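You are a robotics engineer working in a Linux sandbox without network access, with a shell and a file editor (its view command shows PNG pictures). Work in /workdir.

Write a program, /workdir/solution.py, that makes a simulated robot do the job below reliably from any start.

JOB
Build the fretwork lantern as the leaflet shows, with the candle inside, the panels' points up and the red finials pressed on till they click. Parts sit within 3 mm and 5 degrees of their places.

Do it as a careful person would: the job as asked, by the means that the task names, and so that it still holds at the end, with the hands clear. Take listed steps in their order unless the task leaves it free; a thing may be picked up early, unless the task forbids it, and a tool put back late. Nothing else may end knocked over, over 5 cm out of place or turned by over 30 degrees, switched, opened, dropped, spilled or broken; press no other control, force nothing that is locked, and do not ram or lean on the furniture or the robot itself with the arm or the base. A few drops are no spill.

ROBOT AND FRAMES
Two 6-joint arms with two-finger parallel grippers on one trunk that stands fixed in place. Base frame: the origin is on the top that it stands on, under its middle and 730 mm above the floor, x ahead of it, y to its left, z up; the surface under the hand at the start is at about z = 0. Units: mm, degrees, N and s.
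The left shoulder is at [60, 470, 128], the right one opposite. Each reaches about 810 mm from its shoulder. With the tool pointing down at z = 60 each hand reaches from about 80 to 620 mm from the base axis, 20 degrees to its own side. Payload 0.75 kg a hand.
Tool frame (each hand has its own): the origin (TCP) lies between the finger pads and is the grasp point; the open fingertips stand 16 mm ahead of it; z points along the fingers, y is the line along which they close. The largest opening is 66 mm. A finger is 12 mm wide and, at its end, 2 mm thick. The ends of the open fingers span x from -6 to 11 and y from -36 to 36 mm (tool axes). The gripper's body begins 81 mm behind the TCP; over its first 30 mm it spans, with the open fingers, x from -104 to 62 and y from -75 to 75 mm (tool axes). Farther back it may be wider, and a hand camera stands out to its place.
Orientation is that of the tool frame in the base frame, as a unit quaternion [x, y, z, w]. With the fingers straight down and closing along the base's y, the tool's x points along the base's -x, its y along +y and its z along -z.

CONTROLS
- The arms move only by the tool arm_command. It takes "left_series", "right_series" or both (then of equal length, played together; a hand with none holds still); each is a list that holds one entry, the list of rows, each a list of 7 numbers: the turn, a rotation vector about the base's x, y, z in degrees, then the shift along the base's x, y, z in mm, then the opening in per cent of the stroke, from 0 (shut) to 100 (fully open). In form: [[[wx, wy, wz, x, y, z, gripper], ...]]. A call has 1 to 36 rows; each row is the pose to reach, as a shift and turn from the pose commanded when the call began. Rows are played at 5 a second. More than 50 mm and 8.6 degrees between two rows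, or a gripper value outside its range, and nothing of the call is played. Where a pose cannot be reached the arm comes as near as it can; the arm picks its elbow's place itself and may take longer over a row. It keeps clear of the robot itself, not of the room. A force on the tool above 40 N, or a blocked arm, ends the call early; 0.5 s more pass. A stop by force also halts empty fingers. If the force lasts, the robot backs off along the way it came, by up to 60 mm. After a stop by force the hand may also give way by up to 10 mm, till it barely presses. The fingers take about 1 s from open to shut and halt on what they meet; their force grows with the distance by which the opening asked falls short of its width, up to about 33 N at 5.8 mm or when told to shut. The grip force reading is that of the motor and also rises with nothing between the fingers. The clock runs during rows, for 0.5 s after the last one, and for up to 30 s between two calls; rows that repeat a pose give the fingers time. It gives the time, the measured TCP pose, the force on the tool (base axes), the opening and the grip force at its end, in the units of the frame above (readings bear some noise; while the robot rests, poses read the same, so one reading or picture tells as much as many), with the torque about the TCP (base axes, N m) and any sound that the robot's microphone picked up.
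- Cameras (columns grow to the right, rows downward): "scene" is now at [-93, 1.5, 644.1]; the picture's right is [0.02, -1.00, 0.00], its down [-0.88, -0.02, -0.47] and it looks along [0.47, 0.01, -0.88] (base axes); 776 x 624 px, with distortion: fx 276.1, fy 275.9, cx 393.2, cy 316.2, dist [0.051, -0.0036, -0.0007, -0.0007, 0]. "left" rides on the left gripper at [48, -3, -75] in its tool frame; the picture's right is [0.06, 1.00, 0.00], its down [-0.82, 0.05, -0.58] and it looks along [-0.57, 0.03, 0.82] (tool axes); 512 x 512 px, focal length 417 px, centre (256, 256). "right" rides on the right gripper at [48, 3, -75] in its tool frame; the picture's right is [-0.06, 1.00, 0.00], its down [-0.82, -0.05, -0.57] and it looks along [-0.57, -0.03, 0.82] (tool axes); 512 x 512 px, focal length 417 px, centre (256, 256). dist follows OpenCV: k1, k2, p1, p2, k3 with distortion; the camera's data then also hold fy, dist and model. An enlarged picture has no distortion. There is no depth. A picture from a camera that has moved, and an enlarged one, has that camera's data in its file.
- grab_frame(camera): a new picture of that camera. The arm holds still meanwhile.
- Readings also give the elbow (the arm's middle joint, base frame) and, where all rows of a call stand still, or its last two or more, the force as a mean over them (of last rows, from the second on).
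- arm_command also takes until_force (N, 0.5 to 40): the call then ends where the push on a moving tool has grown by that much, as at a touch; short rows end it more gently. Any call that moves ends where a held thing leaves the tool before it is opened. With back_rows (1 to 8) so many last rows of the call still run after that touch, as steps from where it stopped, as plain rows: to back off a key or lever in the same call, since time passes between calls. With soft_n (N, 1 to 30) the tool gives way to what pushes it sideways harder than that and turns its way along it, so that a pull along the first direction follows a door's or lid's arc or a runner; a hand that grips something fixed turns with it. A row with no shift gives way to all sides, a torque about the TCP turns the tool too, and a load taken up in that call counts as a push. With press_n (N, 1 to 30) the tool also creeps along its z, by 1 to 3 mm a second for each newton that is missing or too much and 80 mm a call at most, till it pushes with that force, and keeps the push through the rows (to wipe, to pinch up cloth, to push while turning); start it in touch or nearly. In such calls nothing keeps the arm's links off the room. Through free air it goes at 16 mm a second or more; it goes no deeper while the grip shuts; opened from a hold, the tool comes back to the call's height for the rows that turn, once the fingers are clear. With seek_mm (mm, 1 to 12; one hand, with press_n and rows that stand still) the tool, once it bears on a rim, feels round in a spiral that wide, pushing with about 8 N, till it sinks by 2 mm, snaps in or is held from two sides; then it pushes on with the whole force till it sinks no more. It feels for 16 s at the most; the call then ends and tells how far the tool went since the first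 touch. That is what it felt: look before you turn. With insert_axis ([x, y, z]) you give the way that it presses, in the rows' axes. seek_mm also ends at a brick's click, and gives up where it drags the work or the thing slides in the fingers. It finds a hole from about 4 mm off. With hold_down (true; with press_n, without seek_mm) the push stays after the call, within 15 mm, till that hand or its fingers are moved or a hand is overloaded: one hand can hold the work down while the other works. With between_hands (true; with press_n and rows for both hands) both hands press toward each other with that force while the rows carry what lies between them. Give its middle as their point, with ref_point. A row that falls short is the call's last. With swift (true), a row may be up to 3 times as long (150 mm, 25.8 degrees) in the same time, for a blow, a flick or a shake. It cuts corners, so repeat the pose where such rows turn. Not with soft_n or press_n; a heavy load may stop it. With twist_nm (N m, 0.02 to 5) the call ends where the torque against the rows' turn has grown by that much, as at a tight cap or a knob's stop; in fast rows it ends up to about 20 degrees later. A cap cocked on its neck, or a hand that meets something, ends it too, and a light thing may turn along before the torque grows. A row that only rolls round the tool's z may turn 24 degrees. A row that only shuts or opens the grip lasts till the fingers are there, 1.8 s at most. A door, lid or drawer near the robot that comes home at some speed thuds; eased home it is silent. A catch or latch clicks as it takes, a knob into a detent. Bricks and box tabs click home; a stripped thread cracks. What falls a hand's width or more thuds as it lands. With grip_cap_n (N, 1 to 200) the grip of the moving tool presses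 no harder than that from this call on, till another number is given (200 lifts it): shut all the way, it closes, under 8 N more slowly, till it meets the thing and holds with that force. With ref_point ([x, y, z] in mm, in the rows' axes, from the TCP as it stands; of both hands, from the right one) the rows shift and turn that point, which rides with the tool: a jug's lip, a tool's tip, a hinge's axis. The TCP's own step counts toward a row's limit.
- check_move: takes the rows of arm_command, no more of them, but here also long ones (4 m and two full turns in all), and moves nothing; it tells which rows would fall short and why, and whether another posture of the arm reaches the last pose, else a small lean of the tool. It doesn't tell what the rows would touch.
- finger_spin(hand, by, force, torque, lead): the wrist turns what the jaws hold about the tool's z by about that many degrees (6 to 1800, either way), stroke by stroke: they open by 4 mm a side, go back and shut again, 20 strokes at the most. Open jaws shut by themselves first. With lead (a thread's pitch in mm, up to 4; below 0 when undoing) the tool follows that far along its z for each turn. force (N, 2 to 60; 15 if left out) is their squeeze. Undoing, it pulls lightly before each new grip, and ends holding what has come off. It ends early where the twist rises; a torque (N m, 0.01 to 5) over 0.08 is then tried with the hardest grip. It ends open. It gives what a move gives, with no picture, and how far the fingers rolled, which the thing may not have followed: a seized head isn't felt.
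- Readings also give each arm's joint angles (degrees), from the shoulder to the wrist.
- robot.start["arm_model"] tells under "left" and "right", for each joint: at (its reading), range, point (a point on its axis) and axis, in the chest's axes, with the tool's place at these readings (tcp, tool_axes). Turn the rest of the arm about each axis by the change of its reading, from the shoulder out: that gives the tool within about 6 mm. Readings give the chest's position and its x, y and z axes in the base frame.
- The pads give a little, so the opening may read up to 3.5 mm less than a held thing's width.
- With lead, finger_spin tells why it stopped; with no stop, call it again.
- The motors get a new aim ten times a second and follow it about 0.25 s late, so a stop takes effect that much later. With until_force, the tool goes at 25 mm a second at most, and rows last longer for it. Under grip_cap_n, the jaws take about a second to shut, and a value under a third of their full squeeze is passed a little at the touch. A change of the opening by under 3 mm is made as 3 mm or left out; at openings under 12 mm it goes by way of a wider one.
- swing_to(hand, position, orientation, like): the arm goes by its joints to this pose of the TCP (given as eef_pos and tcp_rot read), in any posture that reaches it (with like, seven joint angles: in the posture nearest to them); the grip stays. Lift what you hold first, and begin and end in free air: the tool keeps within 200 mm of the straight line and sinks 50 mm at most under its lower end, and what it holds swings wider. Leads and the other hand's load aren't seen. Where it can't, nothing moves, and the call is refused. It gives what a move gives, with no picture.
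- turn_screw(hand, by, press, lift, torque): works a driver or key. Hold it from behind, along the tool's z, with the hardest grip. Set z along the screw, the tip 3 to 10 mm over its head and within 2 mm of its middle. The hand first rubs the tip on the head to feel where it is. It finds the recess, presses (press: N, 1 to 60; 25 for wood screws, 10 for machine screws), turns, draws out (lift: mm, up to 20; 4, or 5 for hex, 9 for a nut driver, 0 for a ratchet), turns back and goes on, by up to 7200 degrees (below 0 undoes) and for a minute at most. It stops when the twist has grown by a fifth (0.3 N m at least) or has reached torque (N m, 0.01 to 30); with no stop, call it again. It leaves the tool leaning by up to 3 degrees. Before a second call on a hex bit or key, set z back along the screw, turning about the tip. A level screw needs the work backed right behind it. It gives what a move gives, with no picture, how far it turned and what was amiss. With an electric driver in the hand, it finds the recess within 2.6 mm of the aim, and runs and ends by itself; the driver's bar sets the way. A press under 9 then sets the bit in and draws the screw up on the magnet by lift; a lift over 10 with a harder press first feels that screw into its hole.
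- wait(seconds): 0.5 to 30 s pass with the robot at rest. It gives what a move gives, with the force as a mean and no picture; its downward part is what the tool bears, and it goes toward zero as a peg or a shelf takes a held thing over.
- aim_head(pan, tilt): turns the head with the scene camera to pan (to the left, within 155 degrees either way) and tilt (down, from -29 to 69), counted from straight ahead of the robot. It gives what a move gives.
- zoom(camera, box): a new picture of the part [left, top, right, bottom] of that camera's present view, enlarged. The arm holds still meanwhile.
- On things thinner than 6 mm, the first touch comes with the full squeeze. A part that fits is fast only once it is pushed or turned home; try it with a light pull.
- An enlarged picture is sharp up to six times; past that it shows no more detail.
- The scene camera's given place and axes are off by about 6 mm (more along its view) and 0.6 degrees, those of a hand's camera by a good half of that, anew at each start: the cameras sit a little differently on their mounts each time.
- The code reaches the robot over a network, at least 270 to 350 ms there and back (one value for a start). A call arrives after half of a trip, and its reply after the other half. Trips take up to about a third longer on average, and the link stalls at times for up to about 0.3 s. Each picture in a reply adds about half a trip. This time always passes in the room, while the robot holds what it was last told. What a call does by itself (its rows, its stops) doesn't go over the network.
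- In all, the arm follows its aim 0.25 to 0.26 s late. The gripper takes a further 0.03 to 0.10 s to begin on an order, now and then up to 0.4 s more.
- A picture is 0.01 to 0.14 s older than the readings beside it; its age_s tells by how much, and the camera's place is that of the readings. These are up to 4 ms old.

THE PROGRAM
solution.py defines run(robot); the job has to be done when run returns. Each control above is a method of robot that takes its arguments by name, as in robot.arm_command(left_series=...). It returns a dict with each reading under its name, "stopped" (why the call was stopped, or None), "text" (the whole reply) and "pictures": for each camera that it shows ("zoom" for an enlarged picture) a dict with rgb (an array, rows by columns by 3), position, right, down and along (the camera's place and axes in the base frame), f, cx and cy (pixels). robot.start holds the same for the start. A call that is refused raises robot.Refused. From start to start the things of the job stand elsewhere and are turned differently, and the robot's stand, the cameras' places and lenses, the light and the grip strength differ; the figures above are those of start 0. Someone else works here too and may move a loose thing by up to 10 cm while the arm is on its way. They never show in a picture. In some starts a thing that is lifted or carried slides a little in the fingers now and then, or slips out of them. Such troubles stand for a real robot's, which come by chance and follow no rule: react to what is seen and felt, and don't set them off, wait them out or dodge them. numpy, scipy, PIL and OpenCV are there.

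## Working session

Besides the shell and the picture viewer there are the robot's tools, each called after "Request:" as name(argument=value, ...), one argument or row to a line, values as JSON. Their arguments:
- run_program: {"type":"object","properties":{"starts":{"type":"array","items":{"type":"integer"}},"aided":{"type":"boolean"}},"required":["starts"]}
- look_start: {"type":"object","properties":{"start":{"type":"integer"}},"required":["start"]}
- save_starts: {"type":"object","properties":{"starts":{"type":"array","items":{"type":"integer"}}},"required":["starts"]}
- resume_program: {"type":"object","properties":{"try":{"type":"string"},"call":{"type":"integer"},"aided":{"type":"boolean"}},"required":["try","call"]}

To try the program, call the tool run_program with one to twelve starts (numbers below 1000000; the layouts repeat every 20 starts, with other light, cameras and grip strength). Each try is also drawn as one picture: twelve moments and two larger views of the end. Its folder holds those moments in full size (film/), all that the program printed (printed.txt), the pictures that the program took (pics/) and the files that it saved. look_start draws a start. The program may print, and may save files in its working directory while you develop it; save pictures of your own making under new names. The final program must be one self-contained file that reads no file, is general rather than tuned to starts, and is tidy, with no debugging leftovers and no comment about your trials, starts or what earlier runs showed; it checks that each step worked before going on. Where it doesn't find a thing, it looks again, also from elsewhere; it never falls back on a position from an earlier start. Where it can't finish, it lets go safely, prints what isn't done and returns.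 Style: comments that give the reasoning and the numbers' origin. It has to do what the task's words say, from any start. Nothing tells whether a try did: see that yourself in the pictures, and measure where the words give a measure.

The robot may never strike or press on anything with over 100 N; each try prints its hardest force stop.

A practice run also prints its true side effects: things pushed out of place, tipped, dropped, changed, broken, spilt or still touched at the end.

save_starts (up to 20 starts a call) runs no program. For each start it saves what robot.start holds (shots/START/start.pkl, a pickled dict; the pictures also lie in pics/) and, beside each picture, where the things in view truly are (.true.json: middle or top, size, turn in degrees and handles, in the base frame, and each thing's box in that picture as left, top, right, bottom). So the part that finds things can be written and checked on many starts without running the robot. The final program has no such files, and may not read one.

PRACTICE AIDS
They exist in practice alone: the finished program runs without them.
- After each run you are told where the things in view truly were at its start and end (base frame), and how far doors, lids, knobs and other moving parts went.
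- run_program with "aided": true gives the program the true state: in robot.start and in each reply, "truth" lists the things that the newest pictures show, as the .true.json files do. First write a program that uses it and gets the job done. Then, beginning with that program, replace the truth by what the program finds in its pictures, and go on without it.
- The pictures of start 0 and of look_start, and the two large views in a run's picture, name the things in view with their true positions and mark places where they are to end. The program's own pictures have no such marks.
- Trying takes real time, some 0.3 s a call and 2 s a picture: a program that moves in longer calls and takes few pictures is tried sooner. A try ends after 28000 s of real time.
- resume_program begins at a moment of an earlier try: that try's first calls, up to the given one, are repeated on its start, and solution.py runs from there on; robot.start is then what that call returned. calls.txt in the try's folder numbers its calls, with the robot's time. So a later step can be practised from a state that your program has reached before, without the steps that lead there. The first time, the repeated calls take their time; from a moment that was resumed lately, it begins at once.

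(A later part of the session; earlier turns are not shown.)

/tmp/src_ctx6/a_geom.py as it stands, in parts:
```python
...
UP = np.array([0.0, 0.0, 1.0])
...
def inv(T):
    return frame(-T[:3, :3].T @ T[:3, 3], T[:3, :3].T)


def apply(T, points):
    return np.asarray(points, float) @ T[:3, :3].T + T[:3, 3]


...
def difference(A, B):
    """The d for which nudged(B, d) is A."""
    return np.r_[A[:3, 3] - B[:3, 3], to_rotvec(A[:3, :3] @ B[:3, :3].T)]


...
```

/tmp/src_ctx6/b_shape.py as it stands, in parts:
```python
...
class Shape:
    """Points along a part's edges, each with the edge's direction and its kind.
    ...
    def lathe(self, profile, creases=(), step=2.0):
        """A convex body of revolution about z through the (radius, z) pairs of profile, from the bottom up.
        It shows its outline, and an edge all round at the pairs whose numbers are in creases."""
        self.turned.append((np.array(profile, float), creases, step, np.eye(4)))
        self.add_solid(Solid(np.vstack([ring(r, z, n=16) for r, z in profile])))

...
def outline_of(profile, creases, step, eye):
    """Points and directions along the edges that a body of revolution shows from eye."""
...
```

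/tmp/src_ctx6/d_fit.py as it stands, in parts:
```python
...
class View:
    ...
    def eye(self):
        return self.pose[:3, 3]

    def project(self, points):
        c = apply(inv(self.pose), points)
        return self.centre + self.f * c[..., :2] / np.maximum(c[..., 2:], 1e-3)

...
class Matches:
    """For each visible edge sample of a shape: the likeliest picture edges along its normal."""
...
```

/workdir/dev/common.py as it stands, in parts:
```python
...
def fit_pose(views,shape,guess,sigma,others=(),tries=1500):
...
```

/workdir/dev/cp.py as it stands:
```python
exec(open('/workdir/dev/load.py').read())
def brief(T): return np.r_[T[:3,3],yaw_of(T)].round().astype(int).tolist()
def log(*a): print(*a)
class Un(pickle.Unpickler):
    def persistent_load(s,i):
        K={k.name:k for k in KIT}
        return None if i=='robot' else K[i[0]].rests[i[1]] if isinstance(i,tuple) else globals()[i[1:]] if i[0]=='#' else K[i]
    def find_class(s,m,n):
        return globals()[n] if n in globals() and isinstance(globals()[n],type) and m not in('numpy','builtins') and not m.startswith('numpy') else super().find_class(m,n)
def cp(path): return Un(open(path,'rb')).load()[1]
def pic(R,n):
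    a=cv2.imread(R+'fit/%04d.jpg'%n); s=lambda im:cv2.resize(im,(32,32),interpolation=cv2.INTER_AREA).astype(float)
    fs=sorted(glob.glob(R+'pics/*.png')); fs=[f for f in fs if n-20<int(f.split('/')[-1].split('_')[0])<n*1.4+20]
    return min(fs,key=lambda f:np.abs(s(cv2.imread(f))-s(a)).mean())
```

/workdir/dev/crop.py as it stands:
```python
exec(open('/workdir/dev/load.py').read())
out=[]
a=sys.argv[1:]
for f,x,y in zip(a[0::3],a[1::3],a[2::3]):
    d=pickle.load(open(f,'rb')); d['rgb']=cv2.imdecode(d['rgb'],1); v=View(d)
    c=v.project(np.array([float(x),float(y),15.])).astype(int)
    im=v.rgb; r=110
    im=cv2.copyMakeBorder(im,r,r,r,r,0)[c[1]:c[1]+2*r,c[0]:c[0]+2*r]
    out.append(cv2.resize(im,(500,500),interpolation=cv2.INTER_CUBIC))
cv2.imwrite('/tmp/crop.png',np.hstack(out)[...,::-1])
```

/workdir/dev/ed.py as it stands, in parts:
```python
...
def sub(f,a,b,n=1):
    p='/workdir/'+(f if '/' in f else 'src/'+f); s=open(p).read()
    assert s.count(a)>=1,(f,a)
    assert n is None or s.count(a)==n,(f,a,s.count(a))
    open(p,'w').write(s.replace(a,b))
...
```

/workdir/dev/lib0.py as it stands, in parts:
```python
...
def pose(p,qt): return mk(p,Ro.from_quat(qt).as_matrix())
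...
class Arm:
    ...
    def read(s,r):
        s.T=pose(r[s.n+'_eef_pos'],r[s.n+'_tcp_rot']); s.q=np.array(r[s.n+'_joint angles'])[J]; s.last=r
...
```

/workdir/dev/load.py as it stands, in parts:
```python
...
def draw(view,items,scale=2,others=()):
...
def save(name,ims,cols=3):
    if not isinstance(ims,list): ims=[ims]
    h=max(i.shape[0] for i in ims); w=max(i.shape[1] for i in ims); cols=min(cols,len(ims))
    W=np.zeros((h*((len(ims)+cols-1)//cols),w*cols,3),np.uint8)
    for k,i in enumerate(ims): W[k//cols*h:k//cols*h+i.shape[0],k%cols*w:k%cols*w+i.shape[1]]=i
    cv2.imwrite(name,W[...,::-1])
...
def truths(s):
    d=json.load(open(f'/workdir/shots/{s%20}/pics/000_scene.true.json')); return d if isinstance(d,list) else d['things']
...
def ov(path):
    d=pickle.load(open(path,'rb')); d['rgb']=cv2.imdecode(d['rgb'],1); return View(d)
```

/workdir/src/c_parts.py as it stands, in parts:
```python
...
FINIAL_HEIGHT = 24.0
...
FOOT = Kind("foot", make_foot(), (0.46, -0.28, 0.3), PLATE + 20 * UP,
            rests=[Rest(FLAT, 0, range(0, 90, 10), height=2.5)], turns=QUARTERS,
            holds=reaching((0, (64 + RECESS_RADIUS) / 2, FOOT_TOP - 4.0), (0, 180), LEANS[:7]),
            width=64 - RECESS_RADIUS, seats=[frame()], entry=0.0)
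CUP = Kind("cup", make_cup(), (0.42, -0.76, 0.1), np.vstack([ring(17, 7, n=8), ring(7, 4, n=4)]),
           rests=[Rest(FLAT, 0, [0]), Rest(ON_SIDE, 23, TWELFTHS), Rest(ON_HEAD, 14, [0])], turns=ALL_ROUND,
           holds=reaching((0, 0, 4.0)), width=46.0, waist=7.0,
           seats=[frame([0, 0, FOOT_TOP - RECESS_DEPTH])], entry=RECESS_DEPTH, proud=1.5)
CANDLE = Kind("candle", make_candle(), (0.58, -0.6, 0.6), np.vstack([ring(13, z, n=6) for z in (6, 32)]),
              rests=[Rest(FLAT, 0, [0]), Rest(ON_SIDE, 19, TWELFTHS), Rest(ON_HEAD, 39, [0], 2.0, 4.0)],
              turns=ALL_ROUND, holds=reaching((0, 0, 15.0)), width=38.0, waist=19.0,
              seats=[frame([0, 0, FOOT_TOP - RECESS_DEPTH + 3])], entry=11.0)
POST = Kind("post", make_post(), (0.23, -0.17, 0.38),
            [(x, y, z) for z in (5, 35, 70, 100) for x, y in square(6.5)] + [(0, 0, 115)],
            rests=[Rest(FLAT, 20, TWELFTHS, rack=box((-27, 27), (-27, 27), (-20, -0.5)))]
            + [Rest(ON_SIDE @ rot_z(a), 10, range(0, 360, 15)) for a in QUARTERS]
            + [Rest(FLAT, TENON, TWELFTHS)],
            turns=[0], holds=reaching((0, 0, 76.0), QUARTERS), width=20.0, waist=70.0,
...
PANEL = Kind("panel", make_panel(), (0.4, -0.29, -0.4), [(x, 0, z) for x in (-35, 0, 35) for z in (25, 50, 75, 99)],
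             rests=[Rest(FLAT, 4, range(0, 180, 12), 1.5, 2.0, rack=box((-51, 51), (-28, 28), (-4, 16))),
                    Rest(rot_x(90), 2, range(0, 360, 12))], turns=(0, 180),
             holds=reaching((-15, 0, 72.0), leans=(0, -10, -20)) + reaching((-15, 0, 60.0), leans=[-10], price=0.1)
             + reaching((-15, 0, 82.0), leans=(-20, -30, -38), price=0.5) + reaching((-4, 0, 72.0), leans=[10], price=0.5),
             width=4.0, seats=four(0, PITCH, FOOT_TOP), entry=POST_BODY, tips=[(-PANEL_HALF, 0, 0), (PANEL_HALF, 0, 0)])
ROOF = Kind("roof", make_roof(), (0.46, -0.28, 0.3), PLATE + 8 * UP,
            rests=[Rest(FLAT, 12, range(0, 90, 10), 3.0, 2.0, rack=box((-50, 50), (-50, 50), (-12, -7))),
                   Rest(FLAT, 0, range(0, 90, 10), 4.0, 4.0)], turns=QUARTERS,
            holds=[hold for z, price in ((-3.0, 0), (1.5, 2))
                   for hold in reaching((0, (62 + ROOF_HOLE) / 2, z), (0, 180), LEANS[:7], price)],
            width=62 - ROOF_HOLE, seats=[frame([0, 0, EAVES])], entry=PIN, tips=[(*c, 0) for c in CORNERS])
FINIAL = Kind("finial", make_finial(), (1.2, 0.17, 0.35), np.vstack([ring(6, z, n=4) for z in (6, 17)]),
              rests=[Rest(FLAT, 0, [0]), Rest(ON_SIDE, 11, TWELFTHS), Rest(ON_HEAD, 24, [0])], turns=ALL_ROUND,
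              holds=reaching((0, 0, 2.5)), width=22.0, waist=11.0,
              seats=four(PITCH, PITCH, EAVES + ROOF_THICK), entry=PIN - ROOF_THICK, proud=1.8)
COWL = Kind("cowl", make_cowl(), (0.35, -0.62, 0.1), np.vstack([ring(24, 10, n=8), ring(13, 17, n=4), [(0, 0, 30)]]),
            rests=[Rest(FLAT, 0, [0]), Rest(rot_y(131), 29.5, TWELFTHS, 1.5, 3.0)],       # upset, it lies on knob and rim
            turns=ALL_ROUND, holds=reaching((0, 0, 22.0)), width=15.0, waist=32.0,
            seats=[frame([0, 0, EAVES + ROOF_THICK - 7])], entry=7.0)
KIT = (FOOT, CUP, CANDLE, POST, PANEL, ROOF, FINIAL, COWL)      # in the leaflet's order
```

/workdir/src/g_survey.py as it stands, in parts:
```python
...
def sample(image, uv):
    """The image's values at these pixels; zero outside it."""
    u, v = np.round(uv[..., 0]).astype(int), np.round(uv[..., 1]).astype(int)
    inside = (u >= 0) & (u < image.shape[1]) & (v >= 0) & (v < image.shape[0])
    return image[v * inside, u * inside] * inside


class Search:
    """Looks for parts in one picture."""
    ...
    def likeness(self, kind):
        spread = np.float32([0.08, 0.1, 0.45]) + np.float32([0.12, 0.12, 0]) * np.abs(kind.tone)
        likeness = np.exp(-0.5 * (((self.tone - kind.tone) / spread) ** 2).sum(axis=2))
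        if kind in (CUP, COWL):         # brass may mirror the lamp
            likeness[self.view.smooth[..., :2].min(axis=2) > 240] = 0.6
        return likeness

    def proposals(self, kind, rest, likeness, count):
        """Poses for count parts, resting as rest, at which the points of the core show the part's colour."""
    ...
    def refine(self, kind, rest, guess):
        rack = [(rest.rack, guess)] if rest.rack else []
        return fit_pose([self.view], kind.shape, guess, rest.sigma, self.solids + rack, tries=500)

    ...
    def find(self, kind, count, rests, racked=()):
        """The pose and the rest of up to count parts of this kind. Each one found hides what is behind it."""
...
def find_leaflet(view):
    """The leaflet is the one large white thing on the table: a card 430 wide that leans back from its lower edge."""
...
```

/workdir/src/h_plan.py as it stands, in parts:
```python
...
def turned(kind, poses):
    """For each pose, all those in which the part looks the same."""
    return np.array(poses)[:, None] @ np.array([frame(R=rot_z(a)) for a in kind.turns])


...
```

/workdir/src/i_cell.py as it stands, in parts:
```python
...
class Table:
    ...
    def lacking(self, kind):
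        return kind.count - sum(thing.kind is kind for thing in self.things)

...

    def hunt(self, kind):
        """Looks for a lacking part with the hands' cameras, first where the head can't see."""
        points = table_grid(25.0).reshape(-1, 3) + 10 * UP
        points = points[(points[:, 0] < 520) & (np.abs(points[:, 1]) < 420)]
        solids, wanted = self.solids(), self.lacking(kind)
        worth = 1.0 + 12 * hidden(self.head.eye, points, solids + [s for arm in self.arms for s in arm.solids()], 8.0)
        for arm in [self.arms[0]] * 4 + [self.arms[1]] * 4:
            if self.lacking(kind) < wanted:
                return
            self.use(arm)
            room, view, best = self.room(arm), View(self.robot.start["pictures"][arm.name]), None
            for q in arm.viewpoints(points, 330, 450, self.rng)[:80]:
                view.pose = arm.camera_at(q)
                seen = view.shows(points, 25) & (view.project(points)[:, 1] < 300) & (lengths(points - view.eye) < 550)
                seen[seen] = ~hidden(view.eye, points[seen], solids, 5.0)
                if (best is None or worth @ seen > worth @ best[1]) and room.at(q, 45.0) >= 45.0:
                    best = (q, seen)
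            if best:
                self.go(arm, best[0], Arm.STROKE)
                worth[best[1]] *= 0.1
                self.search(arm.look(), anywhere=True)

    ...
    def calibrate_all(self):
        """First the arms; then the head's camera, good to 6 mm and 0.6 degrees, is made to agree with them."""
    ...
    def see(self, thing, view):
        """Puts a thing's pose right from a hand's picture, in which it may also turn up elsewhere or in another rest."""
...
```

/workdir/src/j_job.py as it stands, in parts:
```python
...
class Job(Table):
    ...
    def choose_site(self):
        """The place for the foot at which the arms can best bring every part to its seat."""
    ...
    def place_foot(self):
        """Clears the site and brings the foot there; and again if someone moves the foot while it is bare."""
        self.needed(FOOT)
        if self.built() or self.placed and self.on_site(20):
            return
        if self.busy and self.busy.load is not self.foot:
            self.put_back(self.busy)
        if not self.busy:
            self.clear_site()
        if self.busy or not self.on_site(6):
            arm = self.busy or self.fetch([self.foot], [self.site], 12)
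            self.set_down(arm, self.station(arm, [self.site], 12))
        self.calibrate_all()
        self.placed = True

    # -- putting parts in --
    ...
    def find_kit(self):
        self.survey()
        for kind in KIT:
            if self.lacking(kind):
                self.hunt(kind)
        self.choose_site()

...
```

```bash
cd /workdir && sed -i 's/K\[i\[0\]\].rests\[i\[1\]\]/(K[i[0]].rests+K[i[0]].leanings)[i[1]]/' dev/cp.py && python3 dev/crop.py runs/036_start39/ov13.pkl 229 -107 runs/036_start39/ov39.pkl 226 -107 && cat > /tmp/t1.py <<'EOF'
exec(open('/workdir/dev/cp.py').read())
R='/workdir/runs/036_start39/'
job=cp(R+'cp_find_foot0.pkl')
v=ov(R+'ov39.pkl'); print(difference(v.pose,job.head.pose)); v.pose=job.head.pose
s=Search(v,[])
lk=s.likeness(FINIAL)
for g in s.proposals(FINIAL,FINIAL.rests[0],lk,4):
    f=s.refine(FINIAL,FINIAL.rests[0],g); print(brief(g),f.pose[:3,3],round(f.support,2),f.count,round(f.merit,1))
EOF
python3 /tmp/t1.py
```

```text
[ 6.6   1.9  -1.42 -0.47  0.17  0.47]
[226, -108, 0, 0] [ 224.62 -107.02   -0.24] 0.66 117 -3.0
[330, -284, 0, 0] [ 327.13 -281.69   -0.42] 0.76 119 32.0
[374, -84, 0, 0] [372.46 -84.4   -0.32] 0.82 120 57.0
[282, 36, 0, 0] [280.52  36.67  -0.23] 0.82 119 56.0
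[610, -340, 0, 0] [ 604.85 -337.24   -0.28] 0.37 113 -100.0
[610, -280, 0, 0] [ 613.52 -282.14    0.19] 0.38 115 -98.0
[542, -264, 0, 0] [ 548.88 -266.32    0.32] 0.54 118 -44.0
```

View /tmp/crop.png

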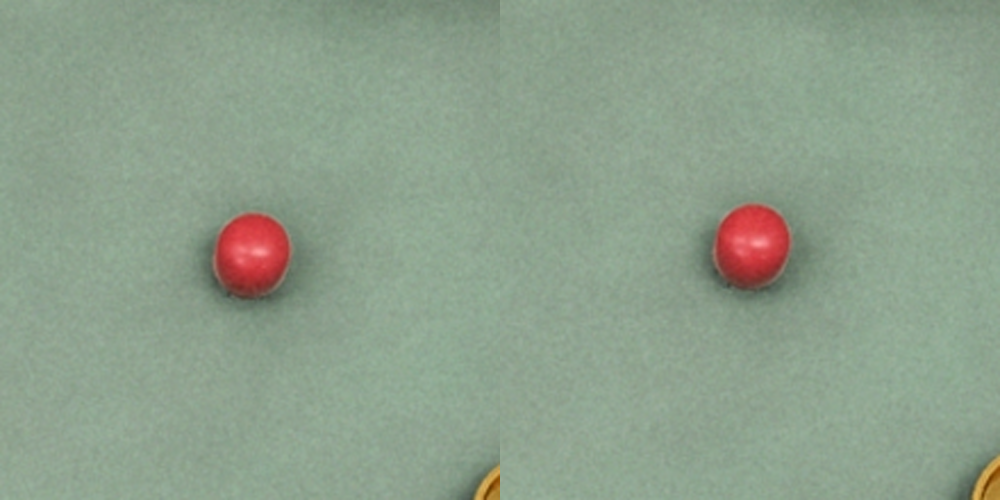

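```bash
cd /workdir && cat src/d_fit.py; grep -A6 "def make_finial" /tmp/src_ctx6/c_parts.py; grep -A32 "def lathe" src/b_shape.py; cat >> /tmp/t1.py <<'EOF'
ims=[]
for g in list(s.proposals(FINIAL,FINIAL.rests[0],lk,4))[:4]:
    f=s.refine(FINIAL,FINIAL.rests[0],g)
    im=draw(v,[(FINIAL.shape,f.pose)],scale=6); c=(v.project(apply(f.pose,12*UP))*6).astype(int)
    ims.append(im[c[1]-160:c[1]+160,c[0]-160:c[0]+160])
save('/tmp/a.png',ims,4)
EOF
python3 /tmp/t1.py >/dev/null
```

```text
# ----------------------------------------------------------------------------
# Pictures, and fitting a shape's edges to them.
# ----------------------------------------------------------------------------
class View:
    """A picture without distortion, and the pose of its camera (x right, y down, z along)."""

    def __init__(self, picture):
        self.rgb = picture["rgb"]
        self.smooth = cv2.GaussianBlur(self.rgb.astype(np.float32), (0, 0), 0.7)
        axes = np.c_[picture["right"], picture["down"], picture["along"]]
        self.pose = frame(picture["position"], Rotation.from_matrix(axes).as_matrix())
        self.f = picture["f"]
        # The given centre counts from the picture's corner, array indices from the first pixel's middle.
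        self.centre = np.array([picture["cx"], picture["cy"]]) - 0.5
        self.size = np.array(self.rgb.shape[1::-1])
        self.tool = frame()     # the pose of the hand that the camera rides on
        self.screens = []       # the parts of the robot that are in the picture

    def correct(self, C):
        """Moves the camera, and the robot with it."""
        self.pose, self.tool = C @ self.pose, C @ self.tool
        self.screens = [(solid, C @ T) for solid, T in self.screens]

    @property
    def eye(self):
        return self.pose[:3, 3]

    def project(self, points):
        c = apply(inv(self.pose), points)
        return self.centre + self.f * c[..., :2] / np.maximum(c[..., 2:], 1e-3)

    def ray(self, pixel):
        xy = (np.asarray(pixel, float) - self.centre) / self.f
        return np.concatenate([xy, np.ones_like(xy[..., :1])], axis=-1) @ self.pose[:3, :3].T

    def on_level(self, pixel, z):
        d = self.ray(pixel)
        return self.eye + d * (z - self.eye[2]) / np.minimum(d[..., 2:], -1e-3)

    def shows(self, points, border=3):
        uv = self.project(points)
        return ((uv > border) & (uv < self.size - 1 - border)).all(axis=-1)

    def colours(self, uv):
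        uv = np.asarray(uv, np.float32)
        grid = uv.reshape(uv.shape[0], -1, 2)
        out = cv2.remap(self.smooth, grid[..., 0], grid[..., 1], cv2.INTER_LINEAR, borderMode=cv2.BORDER_REPLICATE)
        return out.reshape(*uv.shape[:-1], 3)


def warmth(rgb):
    """Every part of the kit is redder than it is blue; the table, the leaflet and the robot are not."""
    return (rgb[..., 0] - rgb[..., 2]) / (rgb[..., 0] + rgb[..., 2] + 12.0)


class Matches:
    """For each visible edge sample of a shape: the likeliest picture edges along its normal."""
    PEAKS = 4

    def __init__(self, view, shape, T, others, spread):
        rows = shape.seen_from(apply(inv(T), view.eye))
        points = apply(T, rows[:, :3])
        along = view.project(points + 0.01 * rows[:, 3:6] @ T[:3, :3].T) - view.project(points)
        depth = (points - view.eye) @ view.pose[:3, 2]
        keep = view.shows(points) & (depth > 10)
        keep &= np.linalg.norm(along, axis=1) * depth / (0.01 * view.f) > 0.08     # not seen end-on
        keep[keep] = ~(hidden(view.eye, points[keep], shape.placed(T), -0.12)
                       | hidden(view.eye, points[keep], others, 0.4)
                       | hidden(view.eye, points[keep], view.screens, 0.0))
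        self.rows, self.points, depth = rows[keep], points[keep], depth[keep]
        self.count = len(self.rows)
        if not self.count:
            return
        along = unit(along[keep])
        self.normal = np.c_[-along[:, 1], along[:, 0]]      # to the edge's right, away from the material
        self.uv = view.project(self.points)
        self.scale = view.f / depth                         # pixels per mm
        slant = ((self.uv - view.centre) / view.f * self.normal).sum(axis=1)
        pull = np.c_[self.normal, -slant] @ view.pose[:3, :3].T * self.scale[:, None]
        self.jacobian = np.c_[pull, np.radians(np.cross(self.points - T[:3, 3], pull))]
        self.doubt = np.sqrt(((self.jacobian @ spread) ** 2).sum(axis=1))
        self._find_peaks(view, along, int(np.clip(2.5 * np.percentile(self.doubt, 90) + 4, 5, 90)))

    def _find_peaks(self, view, along, reach):
        steps = np.arange(-reach - 2, reach + 3, dtype=float)
        line = self.uv[:, None] + steps[None, :, None] * self.normal[:, None]
        profile = sum(view.colours(line + k * along[:, None]) for k in (-1.5, 0, 1.5)) / 3
        change = (profile[:, 2:] - profile[:, :-2]) / 2
        steep = np.linalg.norm(change, axis=2)
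        before, here, after = steep[:, :-2], steep[:, 1:-1], steep[:, 2:]
        inner, outer = profile[:, :-4], profile[:, 4:]
        # Contrast is taken relative to the brightness; 4 % a pixel is about what wood grain gives.
        contrast = here / (np.linalg.norm(profile[:, 2:-2], axis=2) + 40)
        strength = contrast ** 2 / (contrast ** 2 + 0.035 ** 2)
        strength *= (here > before) & (here >= after)
        strength *= np.maximum(warmth(inner), warmth(outer)) > 0.07
        strength *= (self.rows[:, 6, None] != Shape.RIM) | (outer.sum(axis=2) < inner.sum(axis=2))
        inside = ((line[:, 2:-2] > 1) & (line[:, 2:-2] < view.size - 2)).all(axis=2)
        strength *= inside
        offset = steps[2:-2] + 0.5 * (before - after) / np.minimum(before - 2 * here + after, -1e-6) * (strength > 0)
        near = np.exp(-0.5 * (offset / (2 * self.doubt[:, None] + 3)) ** 2)
        best = np.argsort(-strength * near, axis=1)[:, :self.PEAKS]
        self.offset = np.take_along_axis(offset, best, axis=1)
        self.strength = np.take_along_axis(strength, best, axis=1)


class Fit:
    """A fitted pose, its covariance, and the share of the visible edges that were found in the picture."""

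    def __init__(self, pose, covariance, support, count):
        self.pose, self.covariance, self.support, self.count = pose, covariance, support, count

    @property
    def sigma(self):
        return np.sqrt(np.diag(self.covariance))

    @property
    def merit(self):
        """For choosing among fits: edges found count for it, and edges missed count double against it."""
        return self.count * (3 * self.support - 2)


def fit_pose(views, shape, guess, sigma, others=(), tries=1500):
    """The pose near guess at which the shape's edges lie on the pictures' edges.

    sigma says how far off the guess may be: six standard deviations (shift, turn) or a covariance.
    Many poses drawn from that spread are scored first, since a part's edges run close beside
    one another and a plain descent would settle on the wrong one.
    """
    prior = np.diag(np.square(sigma, dtype=float)) if np.ndim(sigma) == 1 else np.array(sigma)
    stiffness, root = np.linalg.inv(prior), np.linalg.cholesky(prior)
    rng = np.random.default_rng(0)
    T, result = guess, Fit(guess, prior, 0.0, 0)
    for share, draws in ((1.0, tries), (0.35, tries // 3), (0.08, 0), (0.02, 0)):
        found = [m for m in (Matches(v, shape, T, others, share * root) for v in views) if m.count]
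        if sum(m.count for m in found) < 6:
            return Fit(guess, prior, 0.0, 0)
        J, offset, strength, doubt, scale, rows = (
            np.concatenate([getattr(m, k) for m in found])
            for k in ("jacobian", "offset", "strength", "doubt", "scale", "rows"))
        weight = rows[:, 7]
        sharp = np.hypot(0.55, 0.1 * scale)         # pixels: blur, and 0.1 mm for the model
        moved = difference(T, guess)

        def agreement(d, width):
            miss = offset - (d @ J.T)[..., None]
            return strength * np.exp(-0.5 * (miss / width[:, None]) ** 2)

        def score(d, width):
            far = np.einsum("...i,ij,...j", d + moved, stiffness, d + moved)
            return agreement(d, width).max(axis=-1) @ weight - 0.004 * weight.sum() * far

        def descend(d, widths):
            for width in widths:
                agree = agreement(d, width)
                total = agree.sum(axis=1)
                target = (agree * offset).sum(axis=1) / (total + 1e-9)
                # Neighbouring samples share their errors, so about three count as one.
                w = weight * total / (total + 0.3) / width ** 2 / 3
                H = J.T @ (J * w[:, None]) + stiffness
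                d = np.linalg.solve(H, J.T @ (w * target) - stiffness @ moved)
            return d, H

        starts = np.zeros((1, 6))
        if draws:
            drawn = (rng.standard_normal((draws, 6)) @ (share * root).T).astype(np.float32)
            marks = np.concatenate([score(part, np.hypot(sharp, 0.25 * doubt))
                                    for part in np.array_split(drawn, 1 + draws // 200)])
            starts = np.vstack([starts, drawn[np.argsort(-marks)[:10]]])
        widths = [np.hypot(sharp, k * doubt) for k in (0.25, 0.25, 0.15, 0.1, 0.05, 0, 0, 0)]
        d, H = max((descend(d, widths) for d in starts), key=lambda r: score(r[0], sharp))
        T = nudged(T, d)
        hits = (np.abs(offset - (J @ d)[:, None]) < 2 * sharp[:, None]) & (strength > 0.25)
        result = Fit(T, np.linalg.inv(H), float(hits.any(axis=1) @ weight / weight.sum()), len(weight))
    return result

def make_finial():
    s = Shape()
    s.lathe([(8.85, 0), (11, 5.1), (11, 16), (9.4, 20.6), (5.5, FINIAL_HEIGHT)], step=1.0)
    return s


def make_cowl():
    def lathe(self, profile, creases=(), step=2.0):
        """A convex body of revolution about z through the (radius, z) pairs of profile, from the bottom up.
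        It shows its outline, and an edge all round at the pairs whose numbers are in creases."""
        self.turned.append((np.array(profile, float), creases, step, np.eye(4)))
        self.add_solid(Solid(np.vstack([ring(r, z, n=16) for r, z in profile])))

    def add_solid(self, solid):
        self.solids.append((solid, np.eye(4)))

    def joined(self, other, T):
        """This shape together with another one at the pose T in it."""
        both = Shape()
        moved = other.samples.copy()
        moved[:, :3] = apply(T, moved[:, :3])
        moved[:, 3:6] = moved[:, 3:6] @ T[:3, :3].T
        both.samples = np.vstack([self.samples, moved])
        both.turned = self.turned + [(*rest, T @ P) for *rest, P in other.turned]
        both.solids = self.solids + [(s, T @ P) for s, P in other.solids]
        return both

    def placed(self, T):
        return [(s, T @ P) for s, P in self.solids]

    def seen_from(self, eye):
        """The samples, with the outlines that the round surfaces show from eye (in the part's frame)."""
        rows = [self.samples]
        for profile, creases, step, P in self.turned:
            points, directions = outline_of(profile, creases, step, apply(inv(P), eye))
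            rest = np.tile([self.EDGE, 1.0], (len(points), 1))
            rows.append(np.c_[apply(P, points), directions @ P[:3, :3].T, rest])
        return np.vstack(rows)
```

View /tmp/a.png

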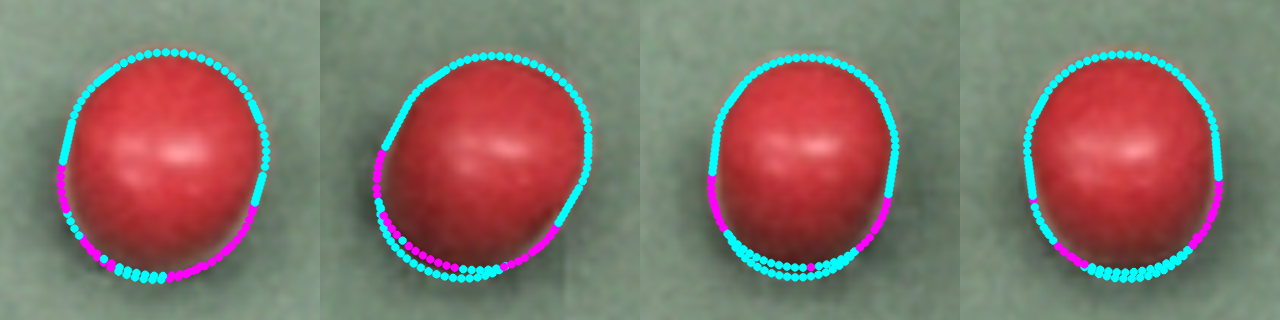

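```bash
cd /workdir && grep -A40 "^def outline_of" src/b_shape.py; cat > /tmp/t2.py <<'EOF'
exec(open('/workdir/dev/cp.py').read())
def mk(profile,creases=()):
    s=Shape(); s.lathe(profile,creases=creases,step=1.0); return s
S={'old':mk([(8.85, 0), (11, 5.1), (11, 16), (9.4, 20.6), (5.5, 24)]),
   'new':FINIAL.shape,
   'nocrease':mk([(8.7, 0), (8.7, 3), (10.5, 4.7), (11, 6.8), (11, 16.3), (9.6, 20.8), (5.3, 24)]),
   'mid':mk([(8.7, 0), (9.2, 3), (11, 6.5), (11, 16.3), (9.6, 20.8), (5.3, 24)])}
res={k:[] for k in S}
for R in sorted(glob.glob('/workdir/runs/03[026]_*/')):
    fs=sorted(glob.glob(R+'ov*.pkl'),key=lambda f:int(f.split('ov')[-1][:-4]))
    if not fs: continue
    v=ov(fs[0]); s=Search(v,[]); lk=s.likeness(FINIAL)
    for g in list(s.proposals(FINIAL,FINIAL.rests[0],lk,4))[:4]:
        if sample(lk,v.project(apply(g,FINIAL.core))).mean()<.5: continue
        for k in S: res[k].append(fit_pose([v],S[k],g,FINIAL.rests[0].sigma,[],500).support)
for k in S: print(k,len(res[k]),np.percentile(res[k],[0,5,10,25,50,90]))
EOF
python3 /tmp/t2.py; grep -h "finial" runs/036_start6/fits.txt | cut -c1-60 | awk '{print $3}' | sort -n | tr '\n' ' '
```

```text
def outline_of(profile, creases, step, eye):
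    """Points and directions along the edges that a body of revolution shows from eye."""
    normals = np.vstack([[0, -1], unit(np.diff(profile, axis=0))[:, ::-1] * (1, -1), [0, 1]])
    bearing, far = np.arctan2(eye[1], eye[0]), max(np.hypot(eye[0], eye[1]), 1e-6)
    points, directions = [], []
    for k, (r, z) in enumerate(profile):
        # A circle of the profile is an outline where one face beside it turns to the eye and the other away.
        circle = ring(r, z, n=max(8, round(2 * np.pi * r / step)))
        out = unit(circle * (1, 1, 0))
        below, above = (n_r * (out @ eye - r) + n_z * (eye[2] - z) > 0 for n_r, n_z in normals[k:k + 2])
        shown = (below | above) if k in creases else (below != above)
        points.append(circle[shown])
        directions.append(np.cross(UP, out[shown]))
        # So are the two lines of the cone above it where its normal is square to the line of sight.
        n_r, n_z = normals[k + 1]
        c = (n_r * r + n_z * (z - eye[2])) / (n_r * far) if abs(n_r) > 1e-6 else 2.0
        if abs(c) < 0.98:
            n = max(1, round(norm(profile[k + 1] - profile[k]) / step))
            t = (np.arange(n)[:, None] + 0.5) / n
            for a in (bearing - np.arccos(c), bearing + np.arccos(c)):
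                low, high = (np.array([p * np.cos(a), p * np.sin(a), h]) for p, h in profile[k:k + 2])
                points.append(low + t * (high - low))
                directions.append(np.tile(unit(high - low), (n, 1)))
    return np.vstack(points), np.vstack(directions)


def hidden(eye, points, solids, margin):
    out = np.zeros(len(points), bool)
    for solid, T in solids:
        back = inv(T)
        out |= solid.hides(apply(back, eye), apply(back, points), margin)
    return out


def square(half, centre=(0, 0)):
    return [(centre[0] + half * i, centre[1] + half * j) for i, j in ((1, 1), (-1, 1), (-1, -1), (1, -1))]

old 96 [0.64 0.72 0.74 0.78 0.83 0.92]
new 96 [0.61 0.69 0.72 0.76 0.81 0.93]
nocrease 96 [0.61 0.69 0.72 0.76 0.81 0.93]
mid 96 [0.65 0.72 0.74 0.8  0.85 0.97]
0.48 0.51 0.51 0.59 0.60 0.61 0.66 0.66 0.71 0.72 0.77 0.77 0.78 0.79 0.79 0.80 0.80 0.81 0.82 0.83 0.83 0.83 0.83 0.84 0.85 0.86 0.86 0.87 0.87 0.88 0.88 0.88 0.88 0.88 0.89 0.89 0.89 0.89 0.90 0.90 0.91 0.91 0.92 0.92 0.93 0.93 0.94 0.94 0.94 0.97 0.97 1.00 1.00 
```

```bash
cd /workdir && cat > /tmp/t2.py <<'EOF'
exec(open('/workdir/dev/cp.py').read())
Z=[];H=[];O=[]
for R in sorted(glob.glob('/workdir/runs/03[026]_*/')):
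    fs=sorted(glob.glob(R+'ov*.pkl'),key=lambda f:int(f.split('ov')[-1][:-4]))
    if not fs: continue
    v=ov(fs[0]); s=Search(v,[]); lk=s.likeness(FINIAL)
    for g in list(s.proposals(FINIAL,FINIAL.rests[0],lk,4))[:4]:
        if sample(lk,v.project(apply(g,FINIAL.core))).mean()<.5: continue
        f=fit_pose([v],FINIAL.shape,g,FINIAL.rests[0].sigma,[],500)
        m=Matches(v,FINIAL.shape,f.pose,[],np.eye(6)*.2)
        hit=((np.abs(m.offset)<2*np.hypot(.55,.1*m.scale)[:,None])&(m.strength>.25)).any(axis=1)
        k=np.argmax(m.strength*np.exp(-.5*(m.offset/3)**2),axis=1)
        Z+=list(m.rows[:,2]); H+=list(hit); O+=list(m.offset[np.arange(m.count),k]/m.scale)
Z,H,O=map(np.array,(Z,H,O))
for a,b in zip([-1,1,3.1,4.8,6.9,10,16,20,23.9],[1,3.1,4.8,6.9,10,16,20,23.9,25]):
    s=(Z>a)&(Z<=b); print(a,b,s.sum(),H[s].mean().round(2),np.percentile(O[s],[10,25,50,75,90]) if s.any() else '')
EOF
python3 /tmp/t2.py 2>&1 | grep -v Warn; sed -n 1,50p src/b_shape.py
```

```text
  s=(Z>a)&(Z<=b); print(a,b,s.sum(),H[s].mean().round(2),np.percentile(O[s],[10,25,50,75,90]) if s.any() else '')
  ret = ret.dtype.type(ret / rcount)
-1 1 1471 0.87 [-0.71 -0.41 -0.14  0.03  0.41]
1 3.1 0 nan 
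3.1 4.8 2077 0.58 [-1.25 -0.7  -0.01  0.72  1.37]
4.8 6.9 1444 0.43 [-1.29 -1.14 -0.79 -0.18  0.37]
6.9 10 576 0.84 [-0.79 -0.6  -0.02  0.56  0.7 ]
10 16 1344 0.98 [-0.47 -0.3   0.04  0.27  0.43]
16 20 2127 1.0 [-0.35 -0.22 -0.11 -0.    0.06]
20 23.9 1900 1.0 [-0.19 -0.11 -0.03  0.03  0.09]
23.9 25 0 nan 

# ----------------------------------------------------------------------------
# Shapes: the edges that a camera can see of a part, and the solids that hide things.
# ----------------------------------------------------------------------------
class Solid:
    """A convex body, given by its corners."""

    def __init__(self, corners):
        self.corners = np.asarray(corners, float)
        hull = ConvexHull(self.corners)
        self.planes = hull.equations[np.unique(hull.equations.round(4), axis=0, return_index=True)[1]]
        self.triangles = self.corners[hull.simplices]

    def surface(self, step):
        """Points all over the body's faces, about step apart, and its corners."""
        points = []
        for a, b, c in self.triangles:
            n = int(np.ceil(1.5 * lengths([a - b, b - c, c - a]).max() / step))
            points += [a + (i * (b - a) + j * (c - a)) / n for i in range(n + 1) for j in range(n + 1 - i)]
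        points = np.array(points)
        return np.vstack([self.corners, points[np.unique(np.round(points / step), axis=0, return_index=True)[1]]])

    def hides(self, eye, points, margin):
        """Which points lie behind the body, grown by margin, as seen from eye."""
        start = self.planes[:, :3] @ eye + self.planes[:, 3] - margin
        slope = (points - eye) @ self.planes[:, :3].T
        slope[np.abs(slope) < 1e-9] = 1e-9
        t = -start / slope
        enter = np.where(slope < 0, t, 0).max(axis=1)
        leave = np.where(slope > 0, t, 1).min(axis=1)
        return (enter < leave) & (enter < 1)

    def distance(self, points):
        """A lower bound on each point's distance from the body; below zero inside."""
        return (points @ self.planes[:, :3].T + self.planes[:, 3]).max(axis=1)


def box(x, y, z):
    return Solid(list(itertools.product(x, y, z)))


def ring(radius, z, centre=(0, 0), n=12):
    a = np.arange(n) * 2 * np.pi / n
    return np.c_[centre[0] + radius * np.cos(a), centre[1] + radius * np.sin(a), np.full(n, float(z))]


class Shape:
    """Points along a part's edges, each with the edge's direction and its kind.

    An edge has the material on its left, seen from outside the part. Kind RIM says that the
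```

```bash
cd /workdir && cat dev/ed.py && python3 - <<'EOF'
import sys,os; sys.path.insert(0,'/workdir/dev'); os.chdir('/workdir')
def rep(f,a,b):
    s=open('src/'+f).read(); assert s.count(a)==1,(f,a,s.count(a)); open('src/'+f,'w').write(s.replace(a,b))
rep('b_shape.py','''    def lathe(self, profile, creases=(), step=2.0):
        """A convex body of revolution about z through the (radius, z) pairs of profile, from the bottom up.
        It shows its outline, and an edge all round at the pairs whose numbers are in creases."""
        self.turned.append((np.array(profile, float), creases, step, np.eye(4)))''','''    def lathe(self, profile, creases=(), step=2.0, faint=()):
        """A convex body of revolution about z through the (radius, z) pairs of profile, from the bottom up.
        It shows its outline, and an edge all round at the pairs whose numbers are in creases.
        Its outline counts for little at the heights in faint."""
        self.turned.append((np.array(profile, float), creases, step, faint, np.eye(4)))''')
rep('b_shape.py','''        for profile, creases, step, P in self.turned:
            points, directions = outline_of(profile, creases, step, apply(inv(P), eye))
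            rest = np.tile([self.EDGE, 1.0], (len(points), 1))
            rows.append(np.c_[apply(P, points), directions @ P[:3, :3].T, rest])''','''        for profile, creases, step, faint, P in self.turned:
            points, directions = outline_of(profile, creases, step, apply(inv(P), eye))
            weights = np.where(np.isin(points[:, 2], faint), 0.2, 1.0)
            rows.append(np.c_[apply(P, points), directions @ P[:3, :3].T, np.full(len(points), self.EDGE), weights])''')
rep('c_parts.py','''    s = Shape()
    s.lathe([(8.7, 0), (8.7, 3), (10.5, 4.7), (11, 6.8), (11, 16.3), (9.6, 20.8), (5.3, FINIAL_HEIGHT)],
            creases=[0], step=1.0)''','''    """Its glossy underside mirrors what it stands on."""
    s = Shape()
    s.lathe([(8.7, 0), (8.7, 3), (10.5, 4.7), (11, 6.8), (11, 16.3), (9.6, 20.8), (5.3, FINIAL_HEIGHT)],
            creases=[0], step=1.0, faint=(4.7, 6.8))''')
EOF
cat > /tmp/t2.py <<'EOF'
exec(open('/workdir/dev/cp.py').read())
import collections
res=collections.defaultdict(list)
for R in sorted(glob.glob('/workdir/runs/03[0256]_*/')):
    fs=sorted(glob.glob(R+'ov*.pkl'),key=lambda f:int(f.split('ov')[-1][:-4]))
    if not fs: continue
    v=ov(fs[0]); s=Search(v,find_leaflet(v))
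    for kind in (POST, PANEL, FOOT, ROOF, COWL, CUP, CANDLE, FINIAL):
        before=list(s.solids)
        got=s.find(kind,kind.count,kind.rests[:1])
        if len(got)<kind.count: print(R,kind.name,len(got))
        for pose,rest in got:
            if kind.round or kind in (FOOT,ROOF): res[kind.name].append(fit_pose([v],kind.shape,pose,rest.sigma,before,500).support)
for k in res: print(k,len(res[k]),np.percentile(res[k],[0,5,10,25,50,90]))
EOF
time python3 /tmp/t2.py
```

```text
import re
def sub(f,a,b,n=1):
    p='/workdir/'+(f if '/' in f else 'src/'+f); s=open(p).read()
    assert s.count(a)>=1,(f,a)
    assert n is None or s.count(a)==n,(f,a,s.count(a))
    open(p,'w').write(s.replace(a,b))
def swap(f,name,text):
    """replace the def called name (with its body) by text"""
    p='/workdir/'+(f if '/' in f else 'src/'+f); L=open(p).read().split('\n')
    i=[k for k,l in enumerate(L) if re.match(r'\s*def %s\('%name,l)]; assert len(i)==1,(name,i); i=i[0]
    ind=len(L[i])-len(L[i].lstrip()); j=i+1
    while j<len(L) and (not L[j].strip() or len(L[j])-len(L[j].lstrip())>ind): j+=1
    while not L[j-1].strip(): j-=1
    if not text.strip():
        while j<len(L) and not L[j].strip(): j+=1
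    open(p,'w').write('\n'.join(L[:i]+(text.strip('\n').split('\n') if text.strip() else [])+L[j:]))
/workdir/runs/030_start2/ post 3
/workdir/runs/032_start21/ candle 0
/workdir/runs/032_start34/ post 3
/workdir/runs/032_start34/ cowl 0
/workdir/runs/032_start36/ roof 0
/workdir/runs/032_start36/ cowl 0
/workdir/runs/032_start36/ candle 0
foot 36 [0.74 0.97 0.97 1.   1.   1.  ]
roof 35 [0.97 0.97 0.97 0.97 0.99 1.  ]
cowl 34 [0.72 0.78 0.82 0.85 0.87 0.93]
cup 36 [0.78 0.81 0.83 0.93 0.95 0.96]
candle 34 [0.89 0.89 0.91 0.94 0.95 0.98]
finial 144 [0.78 0.81 0.85 0.88 0.9  0.97]
real	6m24.615s
user	6m19.864s
sys	0m1.396s
```

```bash
cd /workdir && for s in 21 34 36; do echo == $s; dev/lg 032 $s 0 70 all | grep -E "found (candle|cowl|roof|post)|site|TROUBLE" | cut -c1-90; done; python3 - <<'EOF'
exec(open('/workdir/dev/load.py').read())
for s in (21,34,36): print(s,[(t['name'],np.round(t['centre'][:2])) for t in truths(s) if any(k in t['name'] for k in('votive','cowl','roof'))])
EOF
```

```text
== 21
13 13 found post 0 [273.3, 333.3, 20.5, -0.5, 0.4, -0.1]
13 13 found post 0 [273.8, 169.8, 20.4, -0.2, 0.3, -0.1]
13 13 found post 0 [274.4, 224.8, 20.5, -0.0, -0.1, -90.3]
13 13 found post 0 [273.7, 279.0, 20.4, -0.0, 0.5, 90.6]
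13 13 found roof 0 [415.5, -135.6, 17.2, -2.6, -7.1, 0.9]
13 13 found cowl 0 [216.0, -148.3, 0.8, -0.2, -0.1, -0.0]
53 133 found post 0 [273.4, 335.9, 19.8, 0.1, -0.2, -0.1]
53 133 found post 0 [273.3, 173.9, 20.0, 0.2, -0.4, 0.1]
53 133 found post 0 [274.2, 228.4, 19.9, 0.9, -0.3, -90.2]
53 133 found post 0 [273.4, 282.0, 20.0, -0.1, -0.5, 90.5]
53 133 found roof 0 [417.6, -129.1, 11.0, -2.3, -7.0, 0.9]
53 133 found cowl 0 [216.0, -140.2, -0.4, 0.1, 0.1, 0.0]
57 156 found candle 0 [108.0, -232.8, -0.2, -0.5, -0.4, 0.0]
57 156 site [250.0, 45.0, 0.0, 0.0, 0.0, 75.0] 6.5 foot [341.6, 38.6, -0.1, -0.0, 0.0, 75.
== 34
13 12 found post 0 [174.7, 352.4, 21.2, 0.6, -0.2, 1.0]
13 12 found post 0 [173.0, 238.3, 21.2, -0.6, 0.3, -90.4]
13 12 found post 0 [173.1, 294.0, 20.9, 0.2, 0.9, 91.2]
13 12 found roof 0 [328.4, -121.5, 23.6, -6.9, -6.6, 82.2]
13 12 found candle 0 [3.9, -204.5, 1.3, 0.7, -0.2, -0.0]
49 121 found post 0 [175.4, 174.9, 20.3, 0.1, -0.3, 0.2]
49 121 found post 0 [174.9, 336.9, 20.0, -0.0, -0.1, 0.2]
49 121 found post 0 [175.3, 283.1, 19.9, -0.1, -0.3, 90.7]
49 121 found post 0 [175.5, 229.2, 20.1, 0.4, -0.1, -90.0]
49 121 found roof 0 [335.1, -124.0, 10.7, -6.6, -5.8, 82.1]
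49 121 found cowl 0 [297.6, -284.7, -0.4, 0.1, 0.2, -0.0]
49 121 found candle 0 [10.7, -203.4, -0.2, -0.3, -0.2, 0.0]
53 146 site [280.0, 60.0, 0.0, 0.0, 0.0, 75.0] 8.7 foot [320.3, 48.0, -0.1, -0.0, 0.0, -3.
== 36
13 12 found post 0 [275.0, 339.4, 21.2, -1.5, 0.8, 0.6]
13 12 found post 0 [276.5, 228.4, 21.0, -1.6, -0.3, -89.8]
13 12 found post 0 [275.8, 283.7, 20.9, -0.5, 1.8, 91.2]
13 12 found post 0 [276.8, 172.4, 21.1, -1.2, 1.1, -0.4]
55 135 found post 0 [279.6, 335.2, 20.1, 0.1, -0.2, 0.2]
55 135 found post 0 [280.2, 172.9, 20.1, 0.1, -0.1, 0.2]
55 135 found post 0 [280.6, 227.4, 19.9, 0.5, -0.1, -89.6]
55 135 found post 0 [280.0, 281.2, 20.0, -0.1, -0.3, 90.8]
55 135 found roof 0 [403.5, -149.7, 11.7, -3.7, -6.1, 62.6]
55 135 found cowl 0 [116.4, -249.0, -0.1, 0.0, 0.0, 0.0]
55 135 found candle 0 [241.7, -13.3, -0.0, 0.0, -0.2, -0.0]
55 135 site [250.0, 45.0, 0.0, 0.0, 0.0, 75.0] 10.6 foot [432.7, 58.4, 0.0, 0.0, -0.0, 45.
57 156 TROUBLE the candle isn't where it was
67 165 found candle 0 [310.1, 17.5, -0.0, -0.0, -0.2, -0.0]
21 [('votive candle', array([ 109., -230.])), ('lantern roof', array([ 418., -129.])), ('brass cowl', array([ 216., -140.]))]
34 [('votive candle', array([   8., -204.])), ('lantern roof', array([ 333., -125.])), ('brass cowl', array([ 295., -285.]))]
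36 [('votive candle', array([234., -12.])), ('lantern roof', array([ 396., -149.])), ('brass cowl', array([ 108., -247.]))]
```

```bash
cd /workdir && python3 - <<'EOF'
import sys; sys.path.insert(0,'/workdir/dev')
from ed import *
sub('i_cell.py','''        """Looks for a lacking part with the hands' cameras, first where the head can't see."""''','''        """Looks for a lacking part with the hands' cameras, first where the head can't see.
        An arm that isn't calibrated sees things up to 30 mm off, and would take known ones for new."""''')
sub('i_cell.py','''        for arm in [self.arms[0]] * 4 + [self.arms[1]] * 4:''','''        for arm, _ in itertools.product(self.ready or self.arms, range(4)):''')
sub('i_cell.py','''    def hunt(self, kind):''','''    def hunt_all(self):
        for kind in KIT:
            if self.lacking(kind):
                self.hunt(kind)

    def hunt(self, kind):''')
sub('j_job.py','''        for kind in KIT:
            if self.lacking(kind):
                self.hunt(kind)
        self.choose_site()''','''        self.hunt_all()
        self.choose_site()''')
sub('j_job.py','''        self.calibrate_all()
        self.placed = True''','''        self.calibrate_all()
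        self.hunt_all()
        self.placed = True''')
EOF
python3 dev/build.py dev/common.py dev/t_run.py; python3 dev/lint.py; dev/lg 036 6 40 110
```

```text
2258 lines
attribute? 127 hull.equations
attribute? 128 hull.simplices
attribute? 2188 s.__dict__
attribute? 2145 self.__dict__
attribute? 127 hull.equations
attribute? 2216 open('/workdir/dev/resume.txt').read
44 135 calibrated [193.6, 45.0, -0.0, 0.0, 0.0, 1.1] [-9.53 2. 5.87 0.23 0.25 -0.43] [7, 7] [0.76 0.16 -0.18 -3.5 -0.8 0.88 -0.26 -1.36 -4.66 -0.09 -0.21 0. -1.73 -0.24 -0.28] [-0.17 -0.06 0.25 1.48 -
51 135 site [235.0, 45.0, 0.0, 0.0, 0.0, 75.0] 7.7 foot [193.6, 45.0, -0.0, 0.0, 0.0, 1.1]
51 135 cowl ASIDE right 4.3 lean 0 [320.4, 24.7, -0.4, 0.1, 0.4, 60.0] [370.0, -300.0, 0.0, 0.0, 0.0, 30.0]
53 156 seen 0.93 [-0.43 -0.14 -0.25 0.09 -0.37 0. ]
59 166 hold [-0.49 -0.38 -0.33 -0.11 -0.04 -0.18] 13.7
60 172 ! arm_command stopped in row 19 (right hand): the held thing left the tool; the commanded pose is now the measured one ['heard: thud', 'stopped in row 19 (right hand): the held thing left the t
60 172 TROUBLE the right arm was stopped: stopped in row 19 (right hand): the held thing left the tool; the commanded pose is now the measured one
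73 183 foot direct left 0.0 lean 0 [193.6, 45.0, -0.0, 0.0, 0.0, -88.9] [235.0, 45.0, 0.0, -0.0, -0.0, -105.0]
75 199 seen 1.0 [0.17 -0.07 0.08 0.05 -0.13 0.01]
82 212 hold [0.14 -0.45 -0.64 -0.21 -0.32 -0.72] 40.1
88 225 seen 0.99 [-0.42 -0.94 0.15 0.21 -0.16 -0.36]
105 268 calibrated [234.8, 44.2, 0.0, -0.0, 0.0, -105.1] [0.1 -0.16 0.22 -0.02 -0.01 -0.03] [11, 10] [0.8 0.14 -0.18 -3.52 -0.81 0.95 -0.11 -1.5 -4.5 -0.11 -0.25 0. -1.71 -0.09 -0.37] [-0.14 -0.06 0.2
105 268 cup direct right 2.8 lean 30 [70.5, -159.3, -0.3, -0.2, -0.4, -0.0] [234.8, 44.2, 18.7, 0.0, 0.0, -15.1]
107 274 seen 0.96 [-0.5 -0.17 -0.14 -0.03 1.27 0. ]
```

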